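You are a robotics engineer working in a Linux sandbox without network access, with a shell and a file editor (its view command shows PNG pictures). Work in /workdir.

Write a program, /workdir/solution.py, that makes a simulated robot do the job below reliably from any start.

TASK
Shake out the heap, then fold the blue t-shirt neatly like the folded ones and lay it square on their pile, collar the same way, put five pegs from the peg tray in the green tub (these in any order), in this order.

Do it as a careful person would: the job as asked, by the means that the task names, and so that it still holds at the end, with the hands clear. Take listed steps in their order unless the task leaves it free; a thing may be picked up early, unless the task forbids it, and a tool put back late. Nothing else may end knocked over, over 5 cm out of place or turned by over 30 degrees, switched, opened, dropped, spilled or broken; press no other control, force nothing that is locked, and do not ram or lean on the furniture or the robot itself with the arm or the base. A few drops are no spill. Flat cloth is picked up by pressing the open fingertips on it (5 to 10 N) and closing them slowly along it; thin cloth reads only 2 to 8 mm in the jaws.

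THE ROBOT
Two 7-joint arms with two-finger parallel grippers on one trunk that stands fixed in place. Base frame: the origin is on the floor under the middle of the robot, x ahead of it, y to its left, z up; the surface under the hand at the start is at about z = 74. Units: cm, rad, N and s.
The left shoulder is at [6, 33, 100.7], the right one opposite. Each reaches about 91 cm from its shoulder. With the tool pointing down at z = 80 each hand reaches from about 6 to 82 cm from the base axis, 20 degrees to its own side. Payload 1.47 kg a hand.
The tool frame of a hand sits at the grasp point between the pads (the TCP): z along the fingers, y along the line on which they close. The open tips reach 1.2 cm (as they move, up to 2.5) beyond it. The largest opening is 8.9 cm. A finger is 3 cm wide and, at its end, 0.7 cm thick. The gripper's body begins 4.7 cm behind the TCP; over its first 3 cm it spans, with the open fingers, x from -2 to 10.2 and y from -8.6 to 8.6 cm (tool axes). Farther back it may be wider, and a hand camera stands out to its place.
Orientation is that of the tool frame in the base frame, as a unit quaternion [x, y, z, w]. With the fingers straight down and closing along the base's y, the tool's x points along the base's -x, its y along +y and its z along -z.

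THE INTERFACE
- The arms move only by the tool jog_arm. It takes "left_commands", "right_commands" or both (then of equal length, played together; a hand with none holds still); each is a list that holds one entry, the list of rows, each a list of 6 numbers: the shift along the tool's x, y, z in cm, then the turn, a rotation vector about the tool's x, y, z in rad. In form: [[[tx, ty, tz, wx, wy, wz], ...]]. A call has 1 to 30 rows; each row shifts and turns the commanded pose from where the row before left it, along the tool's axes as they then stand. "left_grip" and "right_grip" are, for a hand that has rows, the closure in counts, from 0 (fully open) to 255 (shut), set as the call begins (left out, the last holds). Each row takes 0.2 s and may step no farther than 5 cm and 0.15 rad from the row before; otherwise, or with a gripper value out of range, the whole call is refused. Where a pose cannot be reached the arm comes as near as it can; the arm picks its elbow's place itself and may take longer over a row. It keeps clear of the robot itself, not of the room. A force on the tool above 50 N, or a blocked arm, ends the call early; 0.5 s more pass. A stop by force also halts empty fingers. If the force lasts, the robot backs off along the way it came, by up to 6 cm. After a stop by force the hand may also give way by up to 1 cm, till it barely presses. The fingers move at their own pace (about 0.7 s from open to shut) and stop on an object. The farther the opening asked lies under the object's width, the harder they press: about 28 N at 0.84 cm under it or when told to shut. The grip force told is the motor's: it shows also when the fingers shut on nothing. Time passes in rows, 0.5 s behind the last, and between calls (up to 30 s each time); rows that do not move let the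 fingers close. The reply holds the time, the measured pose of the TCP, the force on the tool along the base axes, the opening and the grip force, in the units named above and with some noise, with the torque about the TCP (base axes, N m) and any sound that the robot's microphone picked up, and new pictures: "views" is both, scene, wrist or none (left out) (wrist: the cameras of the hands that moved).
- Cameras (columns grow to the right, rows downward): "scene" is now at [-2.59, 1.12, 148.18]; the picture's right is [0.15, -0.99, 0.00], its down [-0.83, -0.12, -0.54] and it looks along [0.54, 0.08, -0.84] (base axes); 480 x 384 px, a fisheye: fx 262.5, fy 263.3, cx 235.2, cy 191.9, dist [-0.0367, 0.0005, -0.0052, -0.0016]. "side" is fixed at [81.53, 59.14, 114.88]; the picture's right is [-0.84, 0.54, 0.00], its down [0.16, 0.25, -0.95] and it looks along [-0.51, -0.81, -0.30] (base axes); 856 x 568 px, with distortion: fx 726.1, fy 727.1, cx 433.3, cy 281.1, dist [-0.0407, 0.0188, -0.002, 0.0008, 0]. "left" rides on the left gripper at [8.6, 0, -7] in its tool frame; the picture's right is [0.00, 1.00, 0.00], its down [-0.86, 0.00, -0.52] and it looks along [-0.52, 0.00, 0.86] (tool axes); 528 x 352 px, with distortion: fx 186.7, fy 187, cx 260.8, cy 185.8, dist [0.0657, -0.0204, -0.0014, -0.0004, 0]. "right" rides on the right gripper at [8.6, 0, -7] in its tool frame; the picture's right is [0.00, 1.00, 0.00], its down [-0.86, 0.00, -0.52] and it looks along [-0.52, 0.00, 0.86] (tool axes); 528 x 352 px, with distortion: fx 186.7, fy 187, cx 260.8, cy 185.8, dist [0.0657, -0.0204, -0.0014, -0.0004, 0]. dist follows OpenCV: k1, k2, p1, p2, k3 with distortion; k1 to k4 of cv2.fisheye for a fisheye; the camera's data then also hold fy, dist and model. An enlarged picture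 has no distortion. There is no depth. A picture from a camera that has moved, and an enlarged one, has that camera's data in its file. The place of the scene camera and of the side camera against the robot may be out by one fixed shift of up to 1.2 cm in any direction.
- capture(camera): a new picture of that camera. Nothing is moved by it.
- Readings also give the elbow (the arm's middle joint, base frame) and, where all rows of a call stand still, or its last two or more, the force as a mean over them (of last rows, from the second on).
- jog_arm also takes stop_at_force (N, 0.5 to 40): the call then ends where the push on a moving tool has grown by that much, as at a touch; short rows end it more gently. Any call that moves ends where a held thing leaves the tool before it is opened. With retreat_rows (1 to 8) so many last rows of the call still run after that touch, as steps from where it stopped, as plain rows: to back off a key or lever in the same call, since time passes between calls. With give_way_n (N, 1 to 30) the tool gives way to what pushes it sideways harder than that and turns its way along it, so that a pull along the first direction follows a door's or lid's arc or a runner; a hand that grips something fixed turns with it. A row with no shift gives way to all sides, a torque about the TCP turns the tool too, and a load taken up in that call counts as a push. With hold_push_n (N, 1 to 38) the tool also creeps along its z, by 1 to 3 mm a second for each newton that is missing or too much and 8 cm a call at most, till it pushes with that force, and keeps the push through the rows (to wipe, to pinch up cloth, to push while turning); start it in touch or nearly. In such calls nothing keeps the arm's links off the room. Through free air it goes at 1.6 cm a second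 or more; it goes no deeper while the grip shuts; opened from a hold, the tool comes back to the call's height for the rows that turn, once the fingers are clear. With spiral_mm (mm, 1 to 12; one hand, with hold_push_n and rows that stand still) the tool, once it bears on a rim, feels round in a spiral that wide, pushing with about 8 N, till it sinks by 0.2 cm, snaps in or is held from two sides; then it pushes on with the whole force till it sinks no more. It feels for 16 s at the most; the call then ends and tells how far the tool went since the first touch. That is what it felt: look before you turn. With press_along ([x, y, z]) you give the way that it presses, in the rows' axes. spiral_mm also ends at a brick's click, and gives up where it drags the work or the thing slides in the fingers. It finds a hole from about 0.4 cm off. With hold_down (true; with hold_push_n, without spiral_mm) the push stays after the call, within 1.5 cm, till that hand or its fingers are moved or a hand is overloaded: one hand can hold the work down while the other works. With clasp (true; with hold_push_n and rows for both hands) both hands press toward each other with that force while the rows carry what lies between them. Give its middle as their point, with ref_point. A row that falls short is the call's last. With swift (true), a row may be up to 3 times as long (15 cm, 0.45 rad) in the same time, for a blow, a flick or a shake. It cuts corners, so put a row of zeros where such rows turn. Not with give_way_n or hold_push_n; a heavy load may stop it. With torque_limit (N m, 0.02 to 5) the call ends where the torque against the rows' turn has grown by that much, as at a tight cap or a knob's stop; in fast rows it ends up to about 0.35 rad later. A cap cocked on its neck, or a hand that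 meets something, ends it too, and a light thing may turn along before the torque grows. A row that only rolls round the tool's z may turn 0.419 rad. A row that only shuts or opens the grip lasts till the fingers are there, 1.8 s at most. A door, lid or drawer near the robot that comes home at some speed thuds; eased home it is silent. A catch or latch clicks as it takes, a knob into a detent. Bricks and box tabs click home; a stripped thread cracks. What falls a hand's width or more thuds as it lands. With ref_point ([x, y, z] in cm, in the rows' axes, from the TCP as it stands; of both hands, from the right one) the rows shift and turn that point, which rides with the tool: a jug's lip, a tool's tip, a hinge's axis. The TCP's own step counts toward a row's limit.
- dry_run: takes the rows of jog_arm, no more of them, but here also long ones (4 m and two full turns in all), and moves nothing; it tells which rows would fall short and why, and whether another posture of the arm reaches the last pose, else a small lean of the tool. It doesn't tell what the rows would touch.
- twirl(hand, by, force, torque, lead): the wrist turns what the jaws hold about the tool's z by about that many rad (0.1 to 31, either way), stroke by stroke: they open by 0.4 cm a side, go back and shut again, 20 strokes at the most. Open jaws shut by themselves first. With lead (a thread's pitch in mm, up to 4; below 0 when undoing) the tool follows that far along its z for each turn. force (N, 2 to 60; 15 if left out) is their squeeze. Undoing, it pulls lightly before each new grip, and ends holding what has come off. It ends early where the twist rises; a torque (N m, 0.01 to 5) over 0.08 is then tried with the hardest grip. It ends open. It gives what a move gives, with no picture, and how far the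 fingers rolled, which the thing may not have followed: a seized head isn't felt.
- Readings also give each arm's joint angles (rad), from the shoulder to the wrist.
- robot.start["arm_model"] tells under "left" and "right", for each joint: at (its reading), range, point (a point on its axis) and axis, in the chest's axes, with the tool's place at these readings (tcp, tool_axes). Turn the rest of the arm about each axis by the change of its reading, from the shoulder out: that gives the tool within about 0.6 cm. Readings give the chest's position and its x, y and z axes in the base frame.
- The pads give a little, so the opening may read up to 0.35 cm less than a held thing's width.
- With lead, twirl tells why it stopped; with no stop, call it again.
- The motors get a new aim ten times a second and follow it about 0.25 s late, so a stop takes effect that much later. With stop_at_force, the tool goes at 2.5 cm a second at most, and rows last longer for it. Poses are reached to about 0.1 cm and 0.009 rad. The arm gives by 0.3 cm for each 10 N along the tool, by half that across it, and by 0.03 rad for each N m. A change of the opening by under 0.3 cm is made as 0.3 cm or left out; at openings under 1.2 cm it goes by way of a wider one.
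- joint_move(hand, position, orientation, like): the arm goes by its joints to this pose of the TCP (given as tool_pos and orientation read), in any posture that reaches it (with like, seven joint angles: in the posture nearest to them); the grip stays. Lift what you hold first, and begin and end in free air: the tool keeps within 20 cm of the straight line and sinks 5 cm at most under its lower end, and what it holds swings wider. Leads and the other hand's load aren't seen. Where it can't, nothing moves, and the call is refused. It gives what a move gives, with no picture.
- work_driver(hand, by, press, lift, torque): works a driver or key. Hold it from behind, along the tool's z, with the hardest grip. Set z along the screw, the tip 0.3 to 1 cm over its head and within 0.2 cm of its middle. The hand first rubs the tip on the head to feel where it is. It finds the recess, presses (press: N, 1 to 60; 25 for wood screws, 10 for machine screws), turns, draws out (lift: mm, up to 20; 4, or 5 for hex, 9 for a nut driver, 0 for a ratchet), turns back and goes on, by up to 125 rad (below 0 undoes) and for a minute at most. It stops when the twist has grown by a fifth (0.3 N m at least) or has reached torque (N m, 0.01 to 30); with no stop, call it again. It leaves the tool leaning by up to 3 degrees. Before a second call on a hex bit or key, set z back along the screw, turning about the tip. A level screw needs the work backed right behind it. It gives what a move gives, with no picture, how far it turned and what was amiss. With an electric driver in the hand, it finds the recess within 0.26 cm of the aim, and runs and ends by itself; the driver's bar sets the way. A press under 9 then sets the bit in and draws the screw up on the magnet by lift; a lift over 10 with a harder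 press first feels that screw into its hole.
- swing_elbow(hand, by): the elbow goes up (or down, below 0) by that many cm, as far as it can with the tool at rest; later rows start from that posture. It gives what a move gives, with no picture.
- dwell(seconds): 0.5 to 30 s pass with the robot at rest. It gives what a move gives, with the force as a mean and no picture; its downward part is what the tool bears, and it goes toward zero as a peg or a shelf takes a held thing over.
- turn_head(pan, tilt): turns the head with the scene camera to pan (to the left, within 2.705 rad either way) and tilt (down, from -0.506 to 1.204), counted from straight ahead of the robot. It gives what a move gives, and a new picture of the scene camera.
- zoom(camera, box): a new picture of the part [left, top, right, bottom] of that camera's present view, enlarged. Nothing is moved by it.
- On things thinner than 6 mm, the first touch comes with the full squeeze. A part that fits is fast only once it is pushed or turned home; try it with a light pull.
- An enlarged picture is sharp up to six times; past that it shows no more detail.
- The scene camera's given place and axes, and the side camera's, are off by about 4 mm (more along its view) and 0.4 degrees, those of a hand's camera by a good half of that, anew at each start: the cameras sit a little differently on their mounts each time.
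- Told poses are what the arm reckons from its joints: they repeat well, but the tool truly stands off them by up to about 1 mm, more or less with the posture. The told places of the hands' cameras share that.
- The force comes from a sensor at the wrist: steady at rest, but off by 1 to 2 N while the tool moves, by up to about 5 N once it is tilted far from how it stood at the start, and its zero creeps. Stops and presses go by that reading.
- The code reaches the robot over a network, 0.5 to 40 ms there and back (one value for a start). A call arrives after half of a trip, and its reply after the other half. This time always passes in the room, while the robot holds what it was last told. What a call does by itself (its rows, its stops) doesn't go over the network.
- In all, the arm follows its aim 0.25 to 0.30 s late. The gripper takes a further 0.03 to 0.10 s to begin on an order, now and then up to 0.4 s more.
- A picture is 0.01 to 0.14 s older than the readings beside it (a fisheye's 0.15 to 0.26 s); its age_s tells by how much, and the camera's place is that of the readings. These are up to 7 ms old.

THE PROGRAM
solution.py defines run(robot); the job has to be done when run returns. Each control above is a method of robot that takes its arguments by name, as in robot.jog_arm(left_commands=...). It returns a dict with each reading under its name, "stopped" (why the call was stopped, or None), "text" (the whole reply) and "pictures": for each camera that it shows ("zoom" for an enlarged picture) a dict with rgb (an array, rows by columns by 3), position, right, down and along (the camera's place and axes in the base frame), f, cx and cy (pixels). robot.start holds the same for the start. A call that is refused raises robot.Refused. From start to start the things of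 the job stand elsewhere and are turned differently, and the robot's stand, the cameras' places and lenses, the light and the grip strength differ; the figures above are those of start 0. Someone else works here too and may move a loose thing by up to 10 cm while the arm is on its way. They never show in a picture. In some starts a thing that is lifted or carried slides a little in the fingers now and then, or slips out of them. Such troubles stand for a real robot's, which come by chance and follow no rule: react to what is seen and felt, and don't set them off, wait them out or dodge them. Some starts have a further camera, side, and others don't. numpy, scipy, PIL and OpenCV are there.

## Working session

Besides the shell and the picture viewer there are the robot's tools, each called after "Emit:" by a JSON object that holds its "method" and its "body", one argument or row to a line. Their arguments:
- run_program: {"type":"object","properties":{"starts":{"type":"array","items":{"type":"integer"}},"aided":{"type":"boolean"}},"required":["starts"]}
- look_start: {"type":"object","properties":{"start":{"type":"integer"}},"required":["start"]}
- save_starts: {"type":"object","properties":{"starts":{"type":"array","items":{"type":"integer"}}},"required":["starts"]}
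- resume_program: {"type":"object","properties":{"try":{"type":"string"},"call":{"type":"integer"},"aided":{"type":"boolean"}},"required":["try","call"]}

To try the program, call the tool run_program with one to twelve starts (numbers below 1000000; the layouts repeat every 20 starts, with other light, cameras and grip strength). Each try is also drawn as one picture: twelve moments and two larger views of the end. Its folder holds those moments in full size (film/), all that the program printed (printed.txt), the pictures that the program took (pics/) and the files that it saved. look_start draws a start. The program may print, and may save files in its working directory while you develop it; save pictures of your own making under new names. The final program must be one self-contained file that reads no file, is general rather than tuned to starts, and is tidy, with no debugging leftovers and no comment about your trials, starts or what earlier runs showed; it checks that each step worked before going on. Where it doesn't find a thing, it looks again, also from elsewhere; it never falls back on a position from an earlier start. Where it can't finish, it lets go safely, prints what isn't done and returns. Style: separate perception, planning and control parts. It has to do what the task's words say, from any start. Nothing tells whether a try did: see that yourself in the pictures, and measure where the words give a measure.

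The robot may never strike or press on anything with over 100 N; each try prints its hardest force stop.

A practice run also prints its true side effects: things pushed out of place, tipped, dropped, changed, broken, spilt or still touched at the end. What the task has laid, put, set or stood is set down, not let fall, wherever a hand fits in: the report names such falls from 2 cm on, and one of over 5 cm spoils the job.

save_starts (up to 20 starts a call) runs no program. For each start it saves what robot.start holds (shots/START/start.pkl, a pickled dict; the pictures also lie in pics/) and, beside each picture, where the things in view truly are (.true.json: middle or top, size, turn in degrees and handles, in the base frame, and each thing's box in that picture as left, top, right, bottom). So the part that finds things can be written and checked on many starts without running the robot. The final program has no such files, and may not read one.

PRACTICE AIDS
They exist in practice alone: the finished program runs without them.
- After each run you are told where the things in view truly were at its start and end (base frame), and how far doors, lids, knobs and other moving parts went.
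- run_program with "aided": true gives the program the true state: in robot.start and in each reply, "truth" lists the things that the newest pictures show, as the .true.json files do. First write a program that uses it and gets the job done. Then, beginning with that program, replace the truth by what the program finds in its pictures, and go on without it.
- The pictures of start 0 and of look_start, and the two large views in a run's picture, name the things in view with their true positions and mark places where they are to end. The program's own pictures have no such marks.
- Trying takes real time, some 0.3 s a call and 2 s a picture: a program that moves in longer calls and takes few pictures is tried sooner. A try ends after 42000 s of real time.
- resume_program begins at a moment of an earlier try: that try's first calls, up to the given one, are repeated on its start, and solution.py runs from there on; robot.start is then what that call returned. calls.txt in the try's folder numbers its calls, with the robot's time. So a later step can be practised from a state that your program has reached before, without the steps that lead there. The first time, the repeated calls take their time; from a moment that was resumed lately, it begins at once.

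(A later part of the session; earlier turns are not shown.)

View /workdir/tmp/a.png

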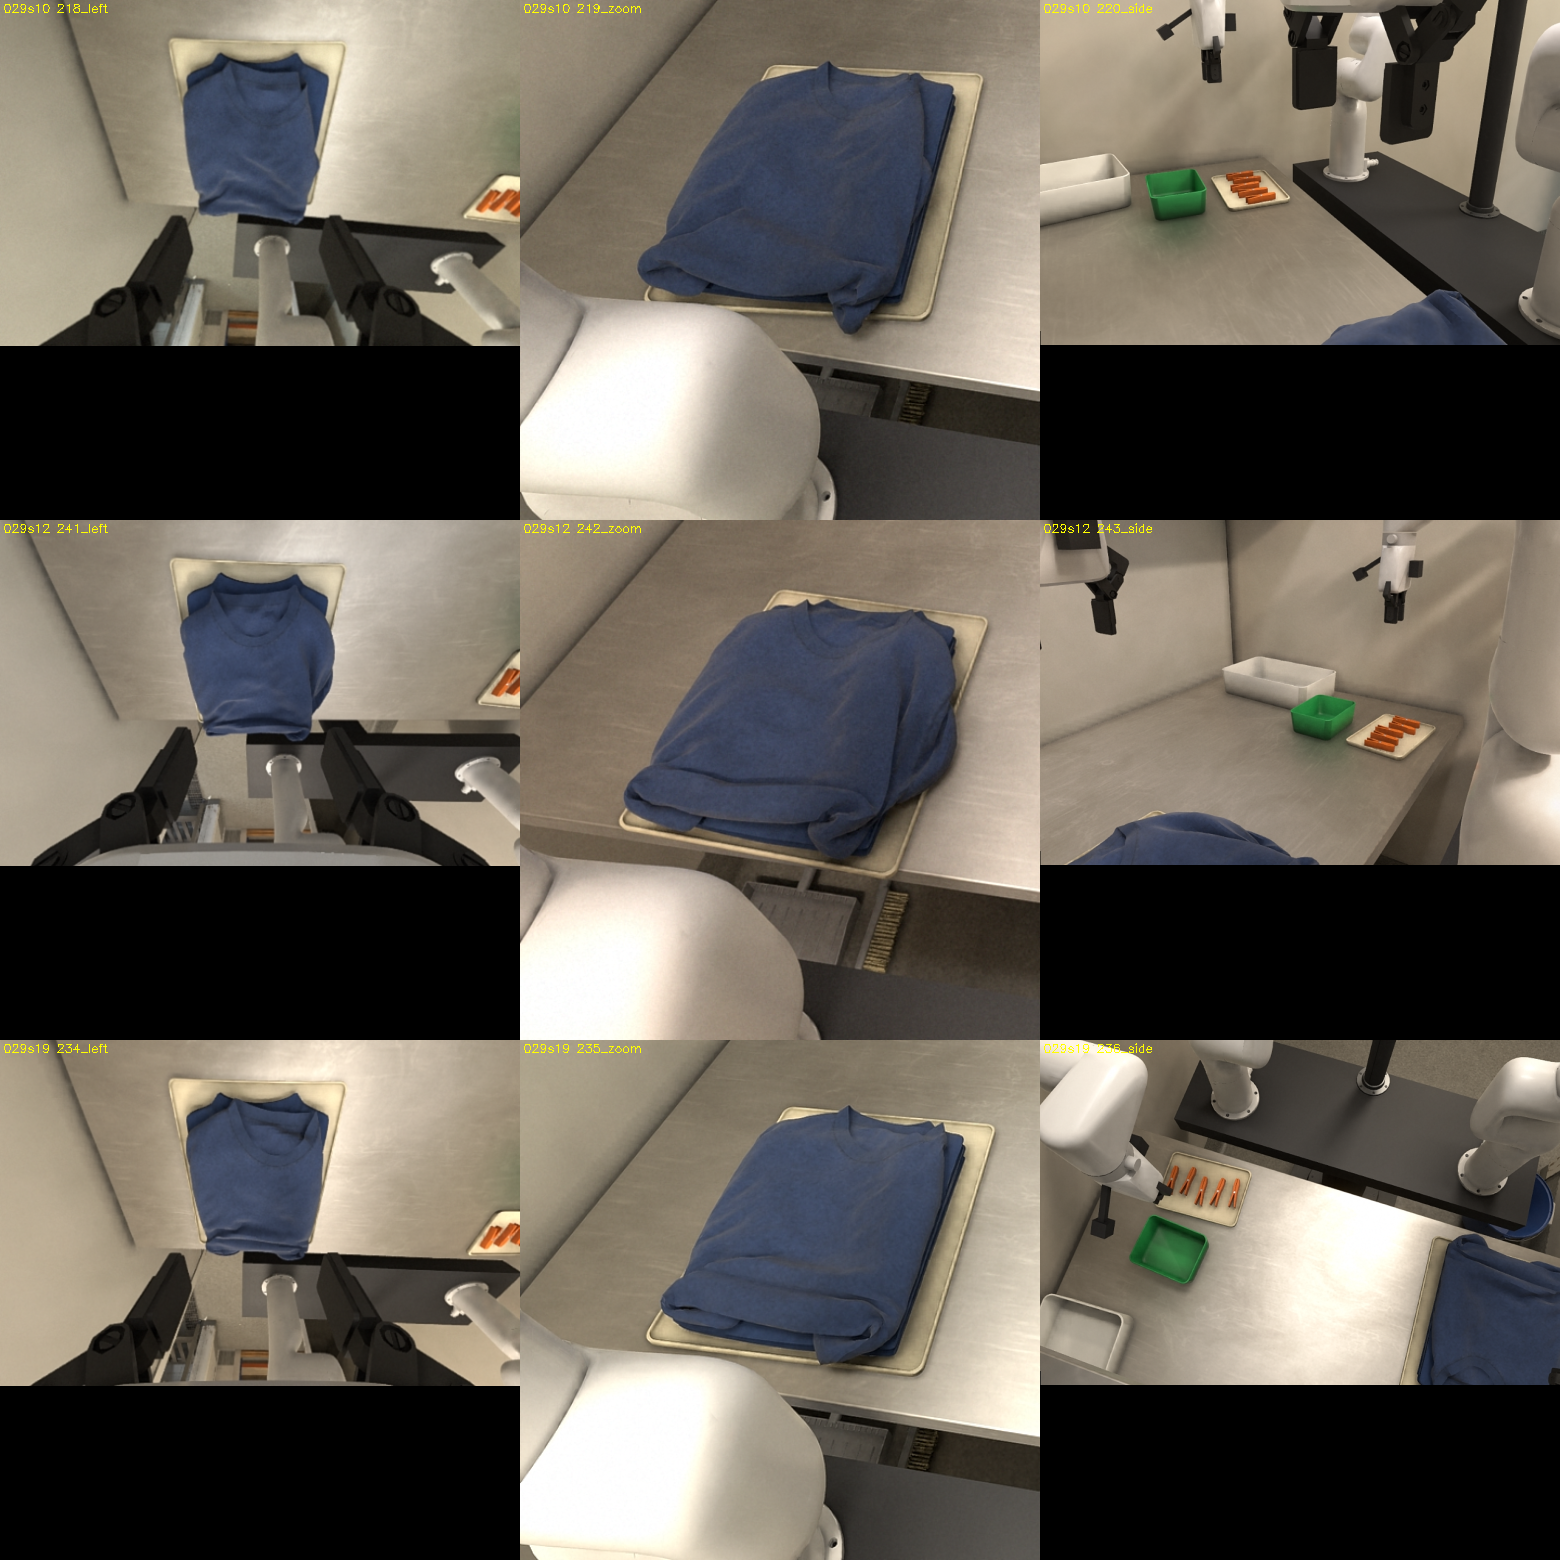

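```bash
cd /workdir && for k in 8 9 10 11 12 13 14 15 16 17 18 19; do echo "s$k $(grep -h '^survey' runs/029_start$k/log.txt | sed -E 's/.*lane//')"; grep -A1 -E "hem lay|hem hang" runs/029_start$k/log.txt | grep -vE "^--" | sed -E 's/j1j3.*//; s/hem \[\[.*slv/slv/; s/\[[0-9]+ [0-9.]+s [0-9]+\] //' | paste - - | sed -E 's/ +/ /g' | cut -c1-230; done
```

```text
s8  <[31.7  8.5] 2.9 >
hem hang L [ 48. 31. 145.] 0.36 [ 0. -1.6 -0.2] R [ 50.4 -12.4 145. ] 0.36 [ 0.1 0.8 -0.4] 	 slv [[54.0, -15.5, 92.1], [46.6, 33.9, 97.1]] neck [50.3, 9.8, 83.3] open 0.11 top 147.8
hem lay L [79.6 32.6 87.9] 0.32 [ 0.3 -0.9 0.1] R [ 81.6 -10.7 88. ] 0.36 [-0.2 0.8 -0.2] 	 slv [[43.3, -14.1, 74.4], [42.4, 36.0, 75.8]] neck [30.6, 8.1, 74.2] open 0.72 top 90.9
s9  <[31.5 12. ] 2.9 >
hem hang L [ 48. 35.2 145.1] 0.4 [ 0. -0.8 -0.8] R [ 50. -9.5 144.7] 0.32 [ 0.1 1.4 -0.8] 	 slv [[47.2, 41.2, 94.9], [47.9, -10.1, 90.6]] neck [48.6, 15.9, 82.0] open 0.09 top 147.2
hem lay L [79.3 36.7 87.9] 0.4 [-0.1 -1.4 -0.3] R [81.5 -7.9 88. ] 0.32 [-0.2 1.1 -0.5] 	 slv [[39.8, 43.8, 75.3], [40.8, -12.4, 74.1]] neck [27.3, 15.2, 74.5] open 0.73 top 90.8
hem hang L [ 47.8 35. 144.9] 0.36 [-0.2 -0.4 -0.9] R [ 49.9 -9.5 144.9] 0.32 [-0.1 0.7 -1.1] 	 slv [[54.4, 38.1, 91.7], [49.1, -10.1, 90.3]] neck [49.8, 15.5, 81.8] open 0.09 top 147.1
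hem lay L [80.7 36.8 87.9] 0.36 [ 0.4 -1.2 -0.5] R [83.1 -7.7 88.1] 0.32 [-0.1 1.5 -0.2] 	 slv [[42.3, 38.8, 74.6], [39.7, -13.8, 74.2]] neck [27.8, 15.0, 74.5] open 0.77 top 91.0
s10  <[29.2  7. ] 5.7 >
hem hang L [ 42.1 30. 145.1] 0.38 [ 0.5 -0.7 0. ] R [ 46.5 -13.4 145.1] 0.38 [ 0.5 0.9 -0.5] 	 slv [[46.3, -16.4, 91.5], [41.1, 30.9, 92.6]] neck [44.8, 5.1, 80.8] open 0.09 top 147.7
hem lay L [75.8 33.5 87.9] 0.35 [ 0.3 -1. 0. ] R [80.2 -9.8 88. ] 0.38 [0.3 1. 0.1] 	 slv [[36.7, -18.8, 76.9], [31.6, 31.4, 75.4]] neck [23.7, 1.6, 74.2] open 0.77 top 90.5
s11  <[31.7 -2.5] 2.9 >
hem hang L [ 48.2 19.3 145.1] 0.4 [ 0.3 -1.2 1.1] R [ 50.2 -22.8 145. ] 0.35 [-0.4 0.5 0.2] 	 slv [[51.0, 22.8, 93.8], [50.3, -27.2, 93.1]] neck [50.1, 0.1, 83.1] open 0.09 top 147.8
hem lay L [79.5 20.9 87.9] 0.35 [ 0. -1.1 0.2] R [ 81.6 -21. 87.8] 0.33 [ 0. 1. -0.3] 	 slv [[39.4, 22.7, 74.9], [42.0, -26.5, 74.5]] neck [28.9, -1.5, 74.5] open 0.75 top 90.8
hem hang L [ 48.2 19.9 145.1] 0.35 [ 0.4 -1.6 0.8] R [ 50.3 -23.4 144.9] 0.24 [0. 0.4 0.2] 	 slv [[50.0, -25.3, 94.7], [46.0, 26.1, 92.8]] neck [49.5, -2.0, 83.0] open 0.1 top 148.2
hem lay L [79.4 21.5 88.1] 0.35 [ 0.3 -1.2 1.1] R [ 81.7 -21.7 88.1] 0.24 [-0.1 1.2 1.1] 	 slv [[41.7, -25.7, 75.8], [38.7, 27.1, 75.1]] neck [30.0, -2.0, 74.2] open 0.72 top 91.6
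s12  <[31.5 12. ] 5.7 >
hem hang L [ 46.8 34.9 145. ] 0.32 [ 0.3 -1.5 -0.5] R [ 51.2 -7.8 145. ] 0.35 [-0.5 1.7 0.1] 	 slv [[50.0, -11.4, 91.3], [47.1, 38.4, 93.8]] neck [50.2, 13.9, 82.3] open 0.1 top 147.9
hem lay L [78.1 38.1 88.2] 0.32 [ 0.2 -1.7 0.6] R [82.5 -4.4 88.2] 0.35 [-0.4 1.8 1. ] 	 slv [[41.3, -14.5, 75.7], [36.2, 36.6, 76.3]] neck [28.0, 10.5, 74.2] open 0.73 top 91.8
hem hang L [ 46.9 34.9 145.1] 0.32 [ 0.3 -1.5 0. ] R [ 51. -7.8 144.9] 0.35 [ 0.1 1.6 -0.1] 	 slv [[50.1, -11.6, 91.1], [47.7, 39.2, 93.5]] neck [49.6, 13.8, 81.7] open 0.1 top 147.9
hem lay L [79.4 38.4 87.6] 0.32 [ 0.2 -1.7 0.1] R [83.8 -4.3 87.4] 0.35 [-0.1 1.6 0.1] 	 slv [[42.3, -15.0, 76.0], [37.2, 36.2, 75.9]] neck [28.5, 10.5, 74.2] open 0.74 top 91.0
s13  <[31.9  3.5] 8.6 >
hem hang L [ 45.9 27.7 145. ] 0.4 [ 0.2 -0.8 -0.9] R [ 52.4 -16.1 144.8] 0.4 [-0.8 0.6 0. ] 	 slv [[44.8, 29.7, 94.3], [50.2, -19.6, 93.8]] neck [51.3, 5.5, 82.7] open 0.1 top 146.8
hem lay L [77. 32.8 87.9] 0.4 [ 0.4 -0.9 -0.4] R [ 83.5 -11. 88. ] 0.4 [-0.6 1.2 0.1] 	 slv [[37.3, 34.1, 75.3], [42.7, -16.8, 77.5]] neck [31.4, 3.4, 74.2] open 0.71 top 90.9
hem hang L [ 45.7 29.4 145.1] 0.48 [ 0.1 -1.1 -1. ] R [ 52.7 -17.7 145. ] 0.19 [-0.8 1.1 -0.1] 	 slv [[51.5, -16.0, 95.9], [49.9, 32.5, 93.7]] neck [49.0, 4.8, 83.1] open 0.09 top 147.9
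hem lay L [76.8 34.3 88. ] 0.48 [ 0.5 -0.7 0.8] R [ 84. -12.6 88.2] 0.19 [-0.4 1.3 1.3] 	 slv [[43.9, -16.0, 76.1], [38.8, 30.5, 74.9]] neck [29.7, 2.0, 74.2] open 0.72 top 91.6
s14  <[31.5 11.5] 8.6 >
s15  <[31.3 12. ] 8.6 >
hem hang L [ 45.4 35.4 145. ] 0.33 [-0.5 -0.8 0. ] R [ 51.6 -6.9 144.9] 0.47 [-1.9 0.5 -0.9] 	 slv [[48.1, -10.0, 91.2], [44.4, 37.8, 93.0]] neck [48.9, 13.2, 81.1] open 0.1 top 146.9
hem lay L [76.6 40.5 87.8] 0.33 [-0.2 -0.8 0.5] R [82.9 -1.8 87.8] 0.47 [-1.3 0.4 -0.1] 	 slv [[42.5, -16.1, 74.8], [36.8, 39.6, 76.2]] neck [27.0, 9.1, 74.2] open 0.72 top 90.7
hem hang L [ 45.3 35.6 144.9] 0.33 [-1.1 -0.5 0.2] R [ 51.6 -6.9 144.7] 0.47 [-1.6 0.1 -0.4] 	 slv [[49.8, -11.1, 90.6], [50.0, 37.9, 92.1]] neck [48.3, 13.7, 80.7] open 0.1 top 146.9
hem lay L [78. 40.7 88.2] 0.33 [-0.2 -1. 1. ] R [84.4 -1.7 88.2] 0.47 [-1.3 0.7 1. ] 	 slv [[45.8, -16.8, 75.0], [38.8, 35.9, 74.2]] neck [26.8, 9.7, 74.2] open 0.75 top 91.3
hem hang L [ 45.7 34.8 145.1] 0.28 [-0.6 -1.1 -0.4] R [ 51.7 -6.2 145. ] 0.4 [-1.4 0.6 -0.5] 	 slv [[53.1, -11.6, 91.2], [44.8, 35.1, 91.2]] neck [47.2, 9.1, 79.6] open 0.1 top 147.1
hem lay L [76.5 39.8 88. ] 0.28 [-0.2 -1.4 -0.2] R [82.9 -1.2 88. ] 0.4 [-1.7 0.4 -0.3] 	 slv [[42.9, -14.3, 74.1], [33.9, 33.6, 74.7]] neck [24.4, 5.2, 71.2] open 0.73 top 90.5
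hem hang L [ 45.7 34.9 145.2] 0.28 [-0.3 -1.4 -0.3] R [ 51.7 -6.3 145. ] 0.4 [-1.5 0.9 -0.9] 	 slv [[55.4, -11.0, 91.3], [46.1, 35.1, 90.7]] neck [49.1, 9.6, 79.3] open 0.1 top 147.2
hem lay L [77.9 40.1 87.8] 0.28 [-0.1 -1.2 -0.3] R [84.3 -1. 87.6] 0.4 [-1.7 0.7 0.2] 	 slv [[43.2, -13.5, 74.1], [34.5, 34.8, 75.1]] neck [24.7, 5.8, 72.5] open 0.75 top 90.2
s16  <[29.  4.] 5.7 >
hem hang L [ 41.7 28. 145. ] 0.32 [ 0.5 -1.5 -1. ] R [ 46.3 -17.3 145. ] 0.36 [ 0.2 1.4 -0.5] 	 slv [[41.7, 33.1, 115.9], [45.7, -15.0, 145.5]] neck [41.0, 21.4, 145.1] open 0.12 top 146.9
hem lay L [75.4 31.6 88.1] 0.32 [ 0.4 -1.5 -0.1] R [ 80.1 -13.8 88. ] 0.36 [-0.2 1.4 -0.3] 	 slv [[57.8, 32.8, 74.7], [80.8, -11.5, 88.6]] neck [76.1, 25.3, 88.4] open 0.69 top 90.3
hem hang L [ 41.6 28.1 145. ] 0.32 [ 0. -1.3 -1. ] R [ 46.1 -17.5 144.9] 0.36 [ 0.2 1. -0.3] 	 slv [[41.4, 33.6, 115.7], [45.6, -15.2, 145.4]] neck [40.8, 21.5, 145.2] open 0.1 top 146.7
hem lay L [77. 31.8 87.9] 0.32 [ 0.1 -1.3 -0.5] R [ 81.4 -13.8 88. ] 0.36 [-0.2 0.9 -0.8] 	 slv [[58.6, 34.1, 75.3], [82.2, -11.6, 88.7]] neck [77.6, 25.5, 88.3] open 0.73 top 90.2
s17  <[26.3 11.5] 8.6 >
hem hang L [ 40.5 35.1 145.1] 0.31 [-0.1 -0.5 -0.9] R [ 46.7 -7.5 144.9] 0.31 [-0.8 1.2 -0.6] 	 slv [[46.5, -8.5, 90.9], [38.5, 40.4, 93.7]] neck [44.5, 16.3, 81.6] open 0.11 top 148.0
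hem lay L [71.4 40.2 88. ] 0.31 [-0.4 -0.6 -0.1] R [77.9 -2.4 87.9] 0.31 [-0.7 1.2 -0.2] 	 slv [[35.6, -13.1, 74.8], [27.5, 38.1, 76.2]] neck [20.6, 11.5, 73.7] open 0.75 top 90.8
hem hang L [ 40.5 35.2 145.1] 0.31 [-0.3 -0.6 -0.4] R [ 46.9 -7.5 145. ] 0.31 [-0.7 1.1 -0.7] 	 slv [[47.6, -9.8, 90.9], [39.8, 39.0, 93.1]] neck [44.7, 16.3, 81.4] open 0.1 top 147.6
hem lay L [73.1 40.4 88. ] 0.31 [-0.3 -0.6 -0.1] R [79.5 -2.4 87.9] 0.31 [-0.9 1.2 -0.5] 	 slv [[36.5, -13.0, 75.1], [29.7, 38.9, 76.1]] neck [22.5, 12.3, 74.2] open 0.76 top 90.8
s18  <[26.5  8. ] 0.0 >
hem hang L [ 44.1 33.2 145.1] 0.44 [-1.1 -1.5 -0.2] R [ 44. -17.1 144.8] 0.4 [-0.2 0.7 -0.5] 	 slv [[43.4, -15.2, 146.2], [43.6, 10.8, 84.6]] neck [47.3, -16.1, 109.5] open 0.11 top 146.9
hem lay L [75.5 33.2 87.9] 0.44 [-0.2 -0.4 -1. ] R [ 75.5 -17.2 87.8] 0.4 [-0.1 0.4 -0.1] 	 slv [[76.7, -15.3, 88.8], [27.1, 11.3, 74.1]] neck [48.5, -17.1, 74.2] open 0.71 top 90.2
hem hang L [ 44. 32.8 145. ] 0.4 [-1.4 -1.1 0. ] R [ 44.2 -16.8 145.1] 0.4 [-0.2 0.6 -0.1] 	 slv [[43.7, -14.8, 146.5], [43.3, 10.6, 83.8]] neck [47.4, -16.2, 109.6] open 0.12 top 147.0
hem lay L [77. 32.8 88.1] 0.4 [-0.7 -0.3 -0.3] R [ 77. -16.6 88.1] 0.4 [0. 0.1 0. ] 	 slv [[78.1, -14.8, 89.2], [29.7, 11.3, 74.1]] neck [49.5, -17.4, 74.2] open 0.71 top 90.3
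hem hang L [ 44. 29.7 144.9] 0.33 [-1. -1.5 -0.6] R [ 44. -13.6 145.1] 0.36 [-0.1 1. -0.5] 	 slv [[43.4, -15.8, 91.1], [44.9, 34.9, 96.2]] neck [44.7, 9.7, 82.3] open 0.12 top 147.6
hem lay L [75.4 29.6 87.9] 0.33 [-0.3 -0.5 -0.7] R [ 75.5 -13.5 88.1] 0.36 [-0.2 0.8 -0.1] 	 slv [[31.6, -17.0, 76.0], [39.0, 33.3, 74.1]] neck [22.9, 9.3, 74.2] open 0.74 top 90.3
hem hang L [ 44.2 29.7 145. ] 0.33 [-1.1 -1.3 -0.4] R [ 43.9 -13.6 145. ] 0.36 [-0.3 1. -0.3] 	 slv [[44.7, -15.6, 90.7], [46.1, 34.3, 94.5]] neck [44.6, 9.9, 81.9] open 0.1 top 147.7
hem lay L [77. 29.6 88. ] 0.33 [-0.5 -0.7 -0.6] R [ 76.9 -13.7 88. ] 0.36 [-0.5 1.1 -0.2] 	 slv [[33.2, -18.2, 75.5], [39.5, 33.3, 74.1]] neck [24.2, 9.1, 74.2] open 0.75 top 90.2
s19  <[31.5  7.5] 2.9 >
hem hang L [ 42.9 30.2 145.1] 0.35 [-0.6 0.2 -1.2] R [ 45.1 -14.2 145.1] 0.45 [ 0. 0.2 -0.9] 	 slv [[44.5, -16.9, 90.9], [41.8, 33.6, 94.4]] neck [43.5, 6.9, 81.3] open 0.09 top 147.3
hem lay L [79.2 32.1 87.8] 0.35 [-0.1 -1. 0.4] R [ 81.5 -12.2 88. ] 0.45 [0.4 0.9 0.4] 	 slv [[37.8, -19.7, 75.9], [38.1, 34.6, 75.7]] neck [26.4, 5.3, 74.2] open 0.75 top 90.5
```

```bash
cd /workdir && for k in 8 9 11 13 14 15 16 17 18; do echo == $k; grep -E "next|FACING|STACK|TROUBLE|STOPPED|REFUSED|SHORT|MISS|Traceback|DEV|POSTURE|end L|crossed|side " runs/029_start$k/log.txt | grep -vE "shut L|peg L|in tub" | sed -E 's/ L \[.*//' | cut -c1-330 | uniq | head -24; done; cat dev/arm.py
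```

```text
== 8
   next lowest
   next HEM
   FACING 0.0066 truth front False
[115 221.5s 3708] crossed
[132 253.6s 4121] side right
   STOPPED jog_arm stopped in row 3 (right hand): the arm was blocked (forearm on something outside); the commanded pose is now the measured one
TROUBLE a hand was stopped on its way: stopped in row 3 (right hand): the arm was blocked (forearm on something outside); the commanded pose is now the measured one
   STOPPED jog_arm stopped in row 2 (right hand): the arm was blocked (forearm on something outside); the commanded pose is now the measured one
TROUBLE let_go a hand was stopped on its way: stopped in row 2 (right hand): the arm was blocked (forearm on something outside); the commanded pose is now the measured one
   STOPPED jog_arm stopped in row 2 (right hand): the arm was blocked (forearm on something outside); the commanded pose is now the measured one
TROUBLE let_go a hand was stopped on its way: stopped in row 2 (right hand): the arm was blocked (forearm on something outside); the commanded pose is now the measured one
   STOPPED jog_arm stopped in row 2 (right hand): the arm was blocked (forearm on something outside); the commanded pose is now the measured one
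TROUBLE let_go a hand was stopped on its way: stopped in row 2 (right hand): the arm was blocked (forearm on something outside); the commanded pose is now the measured one
   STOPPED jog_arm stopped in row 2 (right hand): the arm was blocked; the commanded pose is now the measured one
TROUBLE let_go a hand was stopped on its way: stopped in row 2 (right hand): the arm was blocked; the commanded pose is now the measured one
   STOPPED jog_arm stopped in row 2 (right hand): the arm was blocked (forearm on something outside); the commanded pose is now the measured one
TROUBLE let_go a hand was stopped on its way: stopped in row 2 (right hand): the arm was blocked (forearm on something outside); the commanded pose is now the measured one
   STOPPED jog_arm stopped in row 2 (right hand): the arm was blocked; the commanded pose is now the measured one
TROUBLE let_go a hand was stopped on its way: stopped in row 2 (right hand): the arm was blocked; the commanded pose is now the measured one
[156 288.6s 4666] end
== 9
   next lowest
   next HEM
   next lowest
TROUBLE DEV front end took too long
DEV pegs anyway DEV front end took too long
[262 486.5s 6639] end
== 11
   next lowest
   next HEM
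   FACING 0.0402 truth front True
   FACING 0.0068 truth front False
[147 297.7s 4879] crossed
[166 331.2s 5284] side right
[183 364.4s 5735] side left
TROUBLE the pile can't be made out
DEV pegs anyway the pile can't be made out
[266 449.5s 5836] end
== 13
   next lowest
   next HEM
   FACING 0.0344 truth front True
   FACING 0.0074 truth front False
[195 394.7s 5995] crossed
[210 427.1s 6317] side right
   STOPPED jog_arm stopped in row 4 (right hand): the held thing left the tool; the commanded pose is now the measured one
TROUBLE a hand was stopped on its way: stopped in row 4 (right hand): the held thing left the tool; the commanded pose is now the measured one
DEV pegs anyway a hand was stopped on its way: stopped in row 4 (right hand): the held thing left the tool; the commanded pose is now the measured one
[293 548.1s 6870] end
== 14
   SHORT [['left', array([ 72.5,  27.1, 117.4,   0. ,   0. ,   0. ]), array([ 59. ,  19.2, 130. ]), [0.2, 0.46, 0.17, 0.39, -0.12, 1.94, 0.28]]] ['left hand out of reach, approached as far as the arm can: row 14 (row 14: the arm is stretched; short by 1.0 cm and 0.035 rad)']
   SHORT [['left', array([82. , 30.6, 94. ,  0. ,  0. ,  0. ]), array([ 59. ,  19.4, 129.7]), [0.2, 0.48, 0.17, 0.37, -0.11, 1.96, 0.28]]] ['left hand out of reach, approached as far as the arm can: row 1 (row 1: the arm is stretched; short by 3.2 cm and 0.087 rad)']
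   SHORT [['left', array([ 72.5,  27.1, 117.4,   0. ,   0. ,   0. ]), array([ 59. ,  19.3, 129.8]), [0.18, 0.51, 0.3, 0.31, -0.23, 1.99, 0.3]]] ['left hand out of reach, approached as far as the arm can: row 14 (row 14: the arm is stretched; short by 1.0 cm and 0.035 rad)']
   SHORT [['left', array([82. , 30.6, 94. ,  0. ,  0. ,  0. ]), array([ 58.7,  19.3, 130.2]), [0.16, 0.48, 0.31, 0.36, -0.21, 1.97, 0.3]]] ['left hand out of reach, approached as far as the arm can: row 1 (row 1: the arm is stretched; short by 3.4 cm and 0.105 rad)']
   SHORT [['left', array([82. , 30.6, 94. ,  0. ,  0. ,  0. ]), array([ 58.6,  19.4, 130.1]), [0.19, 0.52, 0.3, 0.28, -0.23, 2.01, 0.29]]] ['left hand out of reach, approached as far as the arm can: row 1 (row 1: the arm is stretched; short by 3.4 cm and 0.105 rad)']
   SHORT [['left', array([82. , 30.6, 94. ,  0. ,  0. ,  0. ]), array([ 58.5,  19.5, 130.1]), [0.16, 0.47, 0.31, 0.38, -0.21, 1.97, 0.3]]] ['left hand out of reach, approached as far as the arm can: row 1 (row 1: the arm is stretched; short by 3.4 cm and 0.105 rad)']
TROUBLE a place was out of reach
   MISS ['left']
   SHORT [['left', array([ 48.6,  21.6, 128. ,   0. ,   0. ,   0. ]), array([74.7, 18.4, 85.6]), [0.15, 1.19, 0.14, 0.43, -0.05, 1.56, -1.32]]] ['left hand out of reach, approached as far as the arm can: row 4 (row 4: the arm is stretched; short by 0.3 cm and 0.035 rad)']
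   SHORT [['left', array([ 48.1,  21.6, 132. ,   0. ,   0. ,   0. ]), array([75.2, 18.3, 86.2]), [0.17, 1.17, 0.05, 0.44, 0.04, 1.54, -1.35]]] ['left hand out of reach, approached as far as the arm can: row 2 (row 2: the arm is stretched; short by 0.5 cm and 0.052 rad)']
   SHORT [['left', array([ 47.3,  21.6, 140. ,   0. ,   0. ,   0. ]), array([75.1, 18.5, 87.5]), [0.17, 1.16, 0.02, 0.43, 0.06, 1.57, -1.35]]] ['left hand out of reach, approached as far as the arm can: row 1 (row 1: the arm is stretched; short by 1.3 cm and 0.122 rad)']
   SHORT [['left', array([ 47.3,  21.6, 140. ,   0. ,   0. ,   0. ]), array([74.8, 18.6, 88.9]), [0.17, 1.18, 0.04, 0.35, 0.05, 1.62, -1.35]]] ['left hand out of reach, approached as far as the arm can: row 1 (row 1: the arm is stretched; short by 1.3 cm and 0.105 rad)']
TROUBLE a place was out of reach
   SHORT [['left', array([49. , 17.6, 94. , -1.1,  0. ,  0. ]), array([74.6, 18.7, 90.3]), [0.16, 1.09, 0.04, 0.47, 0.04, 1.58, -1.35]]] ['left hand out of reach, approached as far as the arm can: row 1 (row 1: the arm is stretched; short by 1.7 cm and 0.122 rad)']
   SHORT [['left', array([49. , 17.6, 94. , -1.1,  0. ,  0. ]), array([74.5, 18.8, 91.6]), [0.16, 1.12, 0.05, 0.39, 0.03, 1.63, -1.35]]] ['left hand out of reach, approached as far as the arm can: row 1 (row 1: the arm is stretched; short by 1.8 cm and 0.105 rad)']
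   SHORT [['left', array([49. , 17.6, 94. , -1.1,  0. ,  0. ]), array([74.3, 18.9, 92.9]), [0.15, 1.08, 0.07, 0.43, 0.01, 1.63, -1.34]]] ['left hand out of reach, approached as far as the arm can: row 1 (row 1: the arm is stretched; short by 1.7 cm and 0.105 rad)']
   SHORT [['left', array([ 72.5,  27.1, 117.4,   0. ,   0. ,   0. ]), array([ 59.1,  19.3, 129.9]), [0.19, 0.46, 0.19, 0.41, -0.12, 1.94, 0.28]]] ['left hand out of reach, approached as far as the arm can: row 14 (row 14: the arm is stretched; short by 1.0 cm and 0.035 rad)']
   SHORT [['left', array([ 72.5,  27.1, 117.4,   0. ,   0. ,   0. ]), array([ 59.1,  19.2, 129.9]), [0.19, 0.47, 0.2, 0.38, -0.13, 1.95, 0.28]]] ['left hand out of reach, approached as far as the arm can: row 14 (row 14: the arm is stretched; short by 1.0 cm and 0.035 rad)']
   next lowest
   SHORT [['left', array([ 72.5,  27.1, 117.4,   0. ,   0. ,   0. ]), array([ 59. ,  19. , 130.3]), [0.19, 0.44, 0.17, 0.43, -0.1, 1.92, 0.28]]] ['left hand out of reach, approached as far as the arm can: row 14 (row 14: the arm is stretched; short by 1.2 cm and 0.035 rad)']
   SHORT [['left', array([82. , 30.6, 94. ,  0. ,  0. ,  0. ]), array([ 58.9,  19.2, 130.2]), [0.2, 0.43, 0.14, 0.44, -0.08, 1.92, 0.27]]] ['left hand out of reach, approached as far as the arm can: row 1 (row 1: the arm is stretched; short by 3.4 cm and 0.105 rad)']
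   SHORT [['left', array([82. , 30.6, 94. ,  0. ,  0. ,  0. ]), array([ 58.8,  19.2, 130.2]), [0.2, 0.43, 0.14, 0.44, -0.08, 1.92, 0.27]]] ['left hand out of reach, approached as far as the arm can: row 1 (row 1: the arm is stretched; short by 3.4 cm and 0.105 rad)']
   SHORT [['left', array([82. , 30.6, 94. ,  0. ,  0. ,  0. ]), array([ 58.9,  19.4, 129.8]), [0.2, 0.45, 0.15, 0.42, -0.09, 1.94, 0.28]]] ['left hand out of reach, approached as far as the arm can: row 1 (row 1: the arm is stretched; short by 3.2 cm and 0.087 rad)']
TROUBLE a place was out of reach
== 15
   SHORT [['left', array([ 72.3,  25.9, 117.4,   0. ,   0. ,   0. ]), array([ 59. ,  18.4, 129.7]), [0.16, 0.45, 0.3, 0.44, -0.19, 1.92, 0.32]]] ['left hand out of reach, approached as far as the arm can: row 14 (row 14: the arm is stretched; short by 0.8 cm and 0.035 rad)']
   SHORT [['left', array([ 72.3,  25.9, 117.4,   0. ,   0. ,   0. ]), array([ 59.1,  18.6, 129.8]), [0.15, 0.45, 0.3, 0.44, -0.19, 1.92, 0.32]]] ['left hand out of reach, approached as far as the arm can: row 14 (row 14: the arm is stretched; short by 0.8 cm and 0.035 rad)']
   next lowest
   next HEM
   next lowest
   next HEM
TROUBLE DEV front end took too long
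DEV pegs anyway DEV front end took too long
[265 483.0s 6425] end
== 16
   next lowest
   next HEM
TROUBLE DEV front end took too long
DEV pegs anyway DEV front end took too long
[263 481.3s 6753] end
== 17
   next lowest
   next HEM
   FACING 0.0069 truth front False
[145 287.9s 4946] crossed
   SHORT [['left', array([34.1, 12.5, 77.7,  1.1,  0.7,  0. ]), array([34.5, 10.4, 77.7]), [-1.37, 1.11, 1.49, 2.93, -2.26, 0.78, 3.06]], ['right', array([56.1, 10.8, 77.2,  0.1,  0. ,  0. ]), array([56.2,  9.8, 77.1]), [0.58, 0.85, 0.18, 1.29, -0.16, 1.01, 0.65]]] ["left hand out of reach, approached as far as the arm can: row 
   SHORT [['left', array([34.1, 12.5, 77.7,  1.1,  0.7,  0. ]), array([34.5, 10.3, 77.7]), [-1.37, 1.11, 1.49, 2.93, -2.26, 0.78, 3.06]], ['right', array([56.1, 10.8, 77.2,  0.1,  0. ,  0. ]), array([56.2, 10.3, 77.6]), [0.59, 0.86, 0.18, 1.27, -0.16, 1.03, 0.66]]] ["left hand out of reach, approached as far as the arm can: row 
   SHORT [['left', array([34.1, 12.5, 77.7,  1.1,  0.7,  0. ]), array([34.5, 10.3, 77.7]), [-1.37, 1.11, 1.49, 2.93, -2.26, 0.78, 3.06]], ['right', array([56.1, 10.8, 77.2,  0.1,  0. ,  0. ]), array([56.2, 10.7, 77.7]), [0.59, 0.87, 0.18, 1.25, -0.16, 1.04, 0.67]]] ["left hand out of reach, approached as far as the arm can: row 
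   SHORT [['left', array([34.1, 12.5, 77.7,  1.1,  0.7,  0. ]), array([34.5, 10.3, 77.7]), [-1.37, 1.11, 1.49, 2.93, -2.26, 0.78, 3.06]], ['right', array([56.1, 10.8, 77.2,  0.1,  0. ,  0. ]), array([56.2, 10.7, 77.7]), [0.6, 0.87, 0.18, 1.25, -0.16, 1.04, 0.67]]] ["left hand out of reach, approached as far as the arm can: row 1
TROUBLE a place was out of reach
DEV pegs anyway a place was out of reach
[231 403.8s 5579] end
== 18
   next HEM
   next lowest
   next HEM
   FACING 0.0077 truth front False
[169 330.8s 5341] crossed
[186 367.0s 5744] side right
[201 395.0s 6011] side left
[214 415.9s 6188] drawn aside
TROUBLE the shirt is not folded to its width
DEV pegs anyway the shirt is not folded to its width
[306 533.1s 6322] end
import pickle
ST=pickle.load(open('/workdir/shots/13/start.pkl','rb'))
def chain(hand,angles):
    model=ST['arm_model'][hand]; spin,shift,pts=np.eye(3),vec(*ST['chest position']),[]
    for point,axis,change in zip(np.array(model['point']),np.array(model['axis']),np.array(angles)-model['at']):
        pts.append(spin@point+shift); own=turn(unit(axis)*change); shift,spin=shift+spin@(point-own@point),spin@own
    A=spin@np.transpose(model['tool_axes']); tcp=spin@model['tcp']+shift
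    return np.array(pts+[tcp]),A
def dense(hand,angles):
    p,A=chain(hand,angles); P=np.vstack([np.linspace(a,b,15) for a,b in zip(p[1:-1],p[2:])]+[np.linspace(p[-1]-7*A[:,2],p[-1]+A@vec(6,0,-7),5)])
    return P
def ang(hand,g): return solve_arm(hand,ST['arm_model'][hand],ST['chest position'],g)
def clear(gl,gr,al=None,ar=None):
    L=dense('left',ang('left',gl) if al is None else al); R=dense('right',ang('right',gr) if ar is None else ar)
    d=np.linalg.norm(L[:,None]-R[None],axis=2); i,j=np.unravel_index(d.argmin(),d.shape)
    return round(float(d.min()),1),L[i],R[j]
```

```bash
cd /workdir && for k in 8 10 11 12 13 18 19; do echo "s$k"; grep -A1 -E "crossed|side right|side left|drawn aside" runs/029_start$k/log.txt | grep -vE "^--" | sed -E 's/ L \[.*//; s/hem \[\[.*open/open/; s/\[[0-9]+ [0-9.]+s [0-9]+\] //' | paste - - | sed -E 's/\s+/ /g' | tr '\n' '|'; echo; grep -B3 -A9 "packet hang" runs/029_start$k/log.txt | sed -E 's/j1j3.*//; s/ +/ /g' | cut -c1-220; done
```

```text
s8
crossed open 0.5 top 77.8|side right open 0.4 top 79.6|
s10
crossed open 0.49 top 77.3|side right open 0.4 top 80.1|side left open 0.31 top 80.1|
 pinch [['left', array([57.5, 21.3]), 96.83, 0.0, 0.07], ['right', array([58.3, -4.1]), 96.83, 0.0, 0.07]]
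[169 314.6s 4965] shut L [57.8 21.2 74.7] 0.45 [ 0.6 -1.1 7. ] R [58.5 -4. 75. ] 0.63 [-0.5 0.7 7.5] 
 hem [[32.0, 10.6, 75.6], [33.7, -2.4, 77.3]] slv [[39.2, -4.2, 77.5], [42.5, 7.0, 75.8]] neck [25.4, 3.5, 74.2] open 0.31 top 80.0
[170 319.3s 5065] packet hang L [ 43.7 19.3 119.5] 0.38 [ 0.1 -0.2 -0.3] R [ 46.8 -5.2 119.5] 0.59 [ 0.1 0.4 -0.2] 
 hem [[42.4, 10.9, 91.8], [38.9, 1.1, 93.0]] slv [[41.4, -1.6, 98.2], [37.9, 14.1, 97.4]] neck [44.8, 5.0, 84.6] open 0.08 top 122.3
[172 325.2s 5178] above L [ 60.9 57.3 119. ] 0.35 [ 0.4 -0.1 -0.1] R [ 63.5 32.5 119. ] 0.49 [ 0.3 0.4 -0.6] 
 hem [[59.9, 50.1, 90.5], [56.9, 41.1, 93.6]] slv [[58.8, 37.7, 98.7], [55.6, 54.1, 96.2]] neck [63.2, 43.6, 84.2] open 0.08 top 121.7
[174 327.6s 5220] touch L [ 53.3 56.4 109.4] 0.35 [0.1 0.1 0. ] R [ 56. 31.7 109.5] 0.49 [ 0.3 0.2 -0.4] 
 hem [[50.2, 46.5, 81.9], [49.6, 37.1, 83.0]] slv [[51.7, 34.7, 88.6], [47.7, 52.6, 87.0]] neck [60.7, 42.1, 78.7] open 0.1 top 112.6
[176 332.4s 5330] laid L [26.7 53.7 80.5] 0.35 [ 0.5 -0.1 1.4] R [27.5 28.8 80.5] 0.45 [1.4 0.8 2.2] 
 hem [[49.2, 47.5, 78.6], [45.4, 36.9, 78.6]] slv [[42.8, 33.2, 78.5], [41.3, 53.6, 78.9]] neck [59.4, 41.9, 78.9] open 0.27 top 82.9
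[186 343.8s 5397] stacked L [ 51.3 43.3 110.3] 8.05 [0. 0.1 0.3] R [ 42. -32. 101.9] 3.25 [0.1 0.2 0.3] 
 hem [[49.1, 47.5, 78.7], [45.4, 36.9, 78.6]] slv [[42.8, 33.2, 78.5], [41.3, 53.6, 78.9]] neck [59.4, 41.9, 78.8] open 0.28 top 83.2
s11
crossed open 0.48 top 77.9|side right open 0.39 top 79.4|side left open 0.3 top 79.4|
s12
crossed open 0.47 top 77.6|side right open 0.38 top 79.2|side left open 0.3 top 79.0|drawn aside open 0.3 top 79.0|
 pinch [['left', array([60.4, 18.1]), 97.88, 0.0, 0.07], ['right', array([63.5, -6.4]), 97.88, 0.0, 0.07]]
[191 366.3s 5610] shut L [60.6 18. 74.8] 0.56 [-0.3 -0.6 7.5] R [63.7 -6.2 74.7] 0.56 [0. 0.2 6.8] 
 hem [[34.4, 10.5, 76.0], [38.9, -2.9, 77.4]] slv [[44.4, -0.2, 76.7], [42.6, 6.6, 77.4]] neck [30.6, 2.3, 74.2] open 0.29 top 79.0
[192 370.9s 5707] packet hang L [ 47.4 15.9 118.4] 0.56 [-0.5 -0.3 -0.3] R [ 50.8 -7.6 118.4] 0.56 [ 0.2 0.3 -0.5] 
 hem [[44.6, 10.9, 89.0], [46.3, -0.9, 91.3]] slv [[43.9, -2.2, 95.2], [44.6, 7.7, 97.2]] neck [49.1, 5.3, 85.3] open 0.08 top 120.6
[194 376.2s 5787] above L [ 63.1 53.9 117.8] 0.53 [-0.4 -0.4 0. ] R [ 63.2 29.6 117.7] 0.49 [-0.1 0.6 0.3] 
 hem [[60.4, 53.2, 87.7], [57.9, 35.6, 91.3]] slv [[57.3, 29.2, 94.5], [58.7, 49.4, 95.6]] neck [65.3, 43.8, 84.7] open 0.08 top 120.6
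[196 378.8s 5822] touch L [ 55.8 54.1 108.2] 0.49 [-0.5 -0.6 -0.4] R [ 55.5 29.8 108.2] 0.49 [ 0. 0.2 -0.1] 
 hem [[54.2, 48.7, 78.6], [49.9, 34.0, 81.5]] slv [[50.4, 28.0, 84.9], [50.7, 47.6, 86.5]] neck [64.1, 43.5, 77.4] open 0.11 top 111.2
[198 383.4s 5900] laid L [28.7 54.2 80.5] 0.53 [ 0.8 -0.6 1.9] R [28.1 30. 80.5] 0.49 [1.7 0.1 2.1] 
 hem [[53.4, 48.8, 78.6], [48.0, 33.7, 78.5]] slv [[43.5, 27.7, 77.6], [43.9, 47.4, 78.8]] neck [59.5, 43.3, 78.8] open 0.29 top 82.7
[208 395.9s 5967] stacked L [ 52.1 41.9 110.3] 8.05 [-0.1 -0.2 0. ] R [ 42.1 -31.9 102.1] 3.29 [0.2 0. 0.4] 
 hem [[53.4, 48.8, 78.6], [48.0, 33.7, 78.6]] slv [[43.6, 27.7, 77.5], [44.0, 47.4, 78.7]] neck [59.6, 43.2, 78.8] open 0.3 top 83.7
s13
crossed open 0.49 top 78.4|side right open 0.38 top 80.9|
s18
crossed open 0.49 top 77.5|side right open 0.39 top 78.1|side left open 0.28 top 79.6|drawn aside open 0.28 top 79.5|
s19
crossed open 0.48 top 77.4|side right open 0.4 top 80.4|side left open 0.29 top 80.3|drawn aside open 0.3 top 80.4|
 pinch [['left', array([61.9, 17.7]), 92.62, 0.0, 0.07], ['right', array([61.2, -5.6]), 92.62, 0.0, 0.07]]
[182 342.8s 5081] shut L [62. 17.6 74.7] 0.51 [ 0.9 -0.3 7.3] R [61.4 -5.3 74.7] 0.61 [0.2 1.8 7.3] 
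 hem [[35.7, 13.4, 75.8], [35.3, -0.5, 78.4]] slv [[41.7, 0.1, 77.1], [42.3, 5.1, 76.1]] neck [29.4, 4.4, 74.2] open 0.29 top 80.4
[183 347.4s 5180] packet hang L [ 47.6 16.8 119. ] 0.45 [ 0.5 -0.1 -1.1] R [ 48.8 -6.1 118.8] 0.61 [ 0.4 0.4 -0.9] 
 hem [[45.9, 9.6, 89.9], [45.5, 0.6, 90.7]] slv [[43.3, 1.1, 97.1], [44.1, 5.8, 97.0]] neck [47.7, 3.0, 84.8] open 0.08 top 121.2
[185 354.2s 5296] above L [ 61.8 55. 118.4] 0.45 [-1.3 1.1 -2.1] R [ 62.6 32.1 118.5] 0.51 [ 0.3 -0.7 -1.2] 
 hem [[61.1, 51.4, 88.2], [59.3, 41.8, 91.5]] slv [[56.3, 35.4, 97.2], [58.5, 47.2, 94.7]] neck [63.9, 42.3, 83.9] open 0.08 top 121.6
[187 356.8s 5342] touch L [ 54.3 54.6 109. ] 0.45 [ 0.1 0. -0.4] R [ 55.2 31.8 108.8] 0.51 [-0.1 -0.4 -1.6] 
 hem [[54.8, 47.3, 79.3], [53.0, 42.3, 81.5]] slv [[50.1, 35.7, 87.1], [52.0, 44.2, 86.3]] neck [63.3, 42.3, 77.9] open 0.1 top 111.8
[189 361.6s 5450] laid L [28.1 53.6 80.3] 0.45 [0.5 0. 1.9] R [27.2 30.8 80.5] 0.51 [1.3 0.8 1.9] 
 hem [[54.4, 47.6, 78.8], [51.0, 41.5, 78.6]] slv [[43.5, 34.0, 78.5], [44.4, 45.1, 79.2]] neck [59.4, 40.3, 78.6] open 0.26 top 83.0
[199 372.0s 5506] stacked L [ 51.4 43.2 110.2] 8.03 [ 0.3 -0.3 0. ] R [ 42.1 -31.9 102. ] 3.23 [ 0.3 0. -0.2] 
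 hem [[54.4, 47.6, 78.7], [51.1, 41.5, 78.6]] slv [[43.5, 34.0, 78.5], [44.4, 45.1, 79.2]] neck [59.5, 40.3, 78.6] open 0.27 top 83.1
```

```bash
cd /workdir && python3 - <<'E'
import cv2,numpy as np
ims=[]
for f,b in (('runs/029_start19/pics/235_zoom.png',None),('runs/029_start10/pics/219_zoom.png',None)):
    im=cv2.imread(f); h,w=im.shape[:2]; im=im[int(.38*h):int(.68*h),int(.18*w):int(.85*w)]
    im=(255*(im/255.)**0.55).astype(np.uint8); ims.append(cv2.resize(im,(1200,int(1200*im.shape[0]/im.shape[1])),interpolation=cv2.INTER_CUBIC))
cv2.imwrite('tmp/a.png',np.vstack(ims))
E
```

```text
(no output)
```

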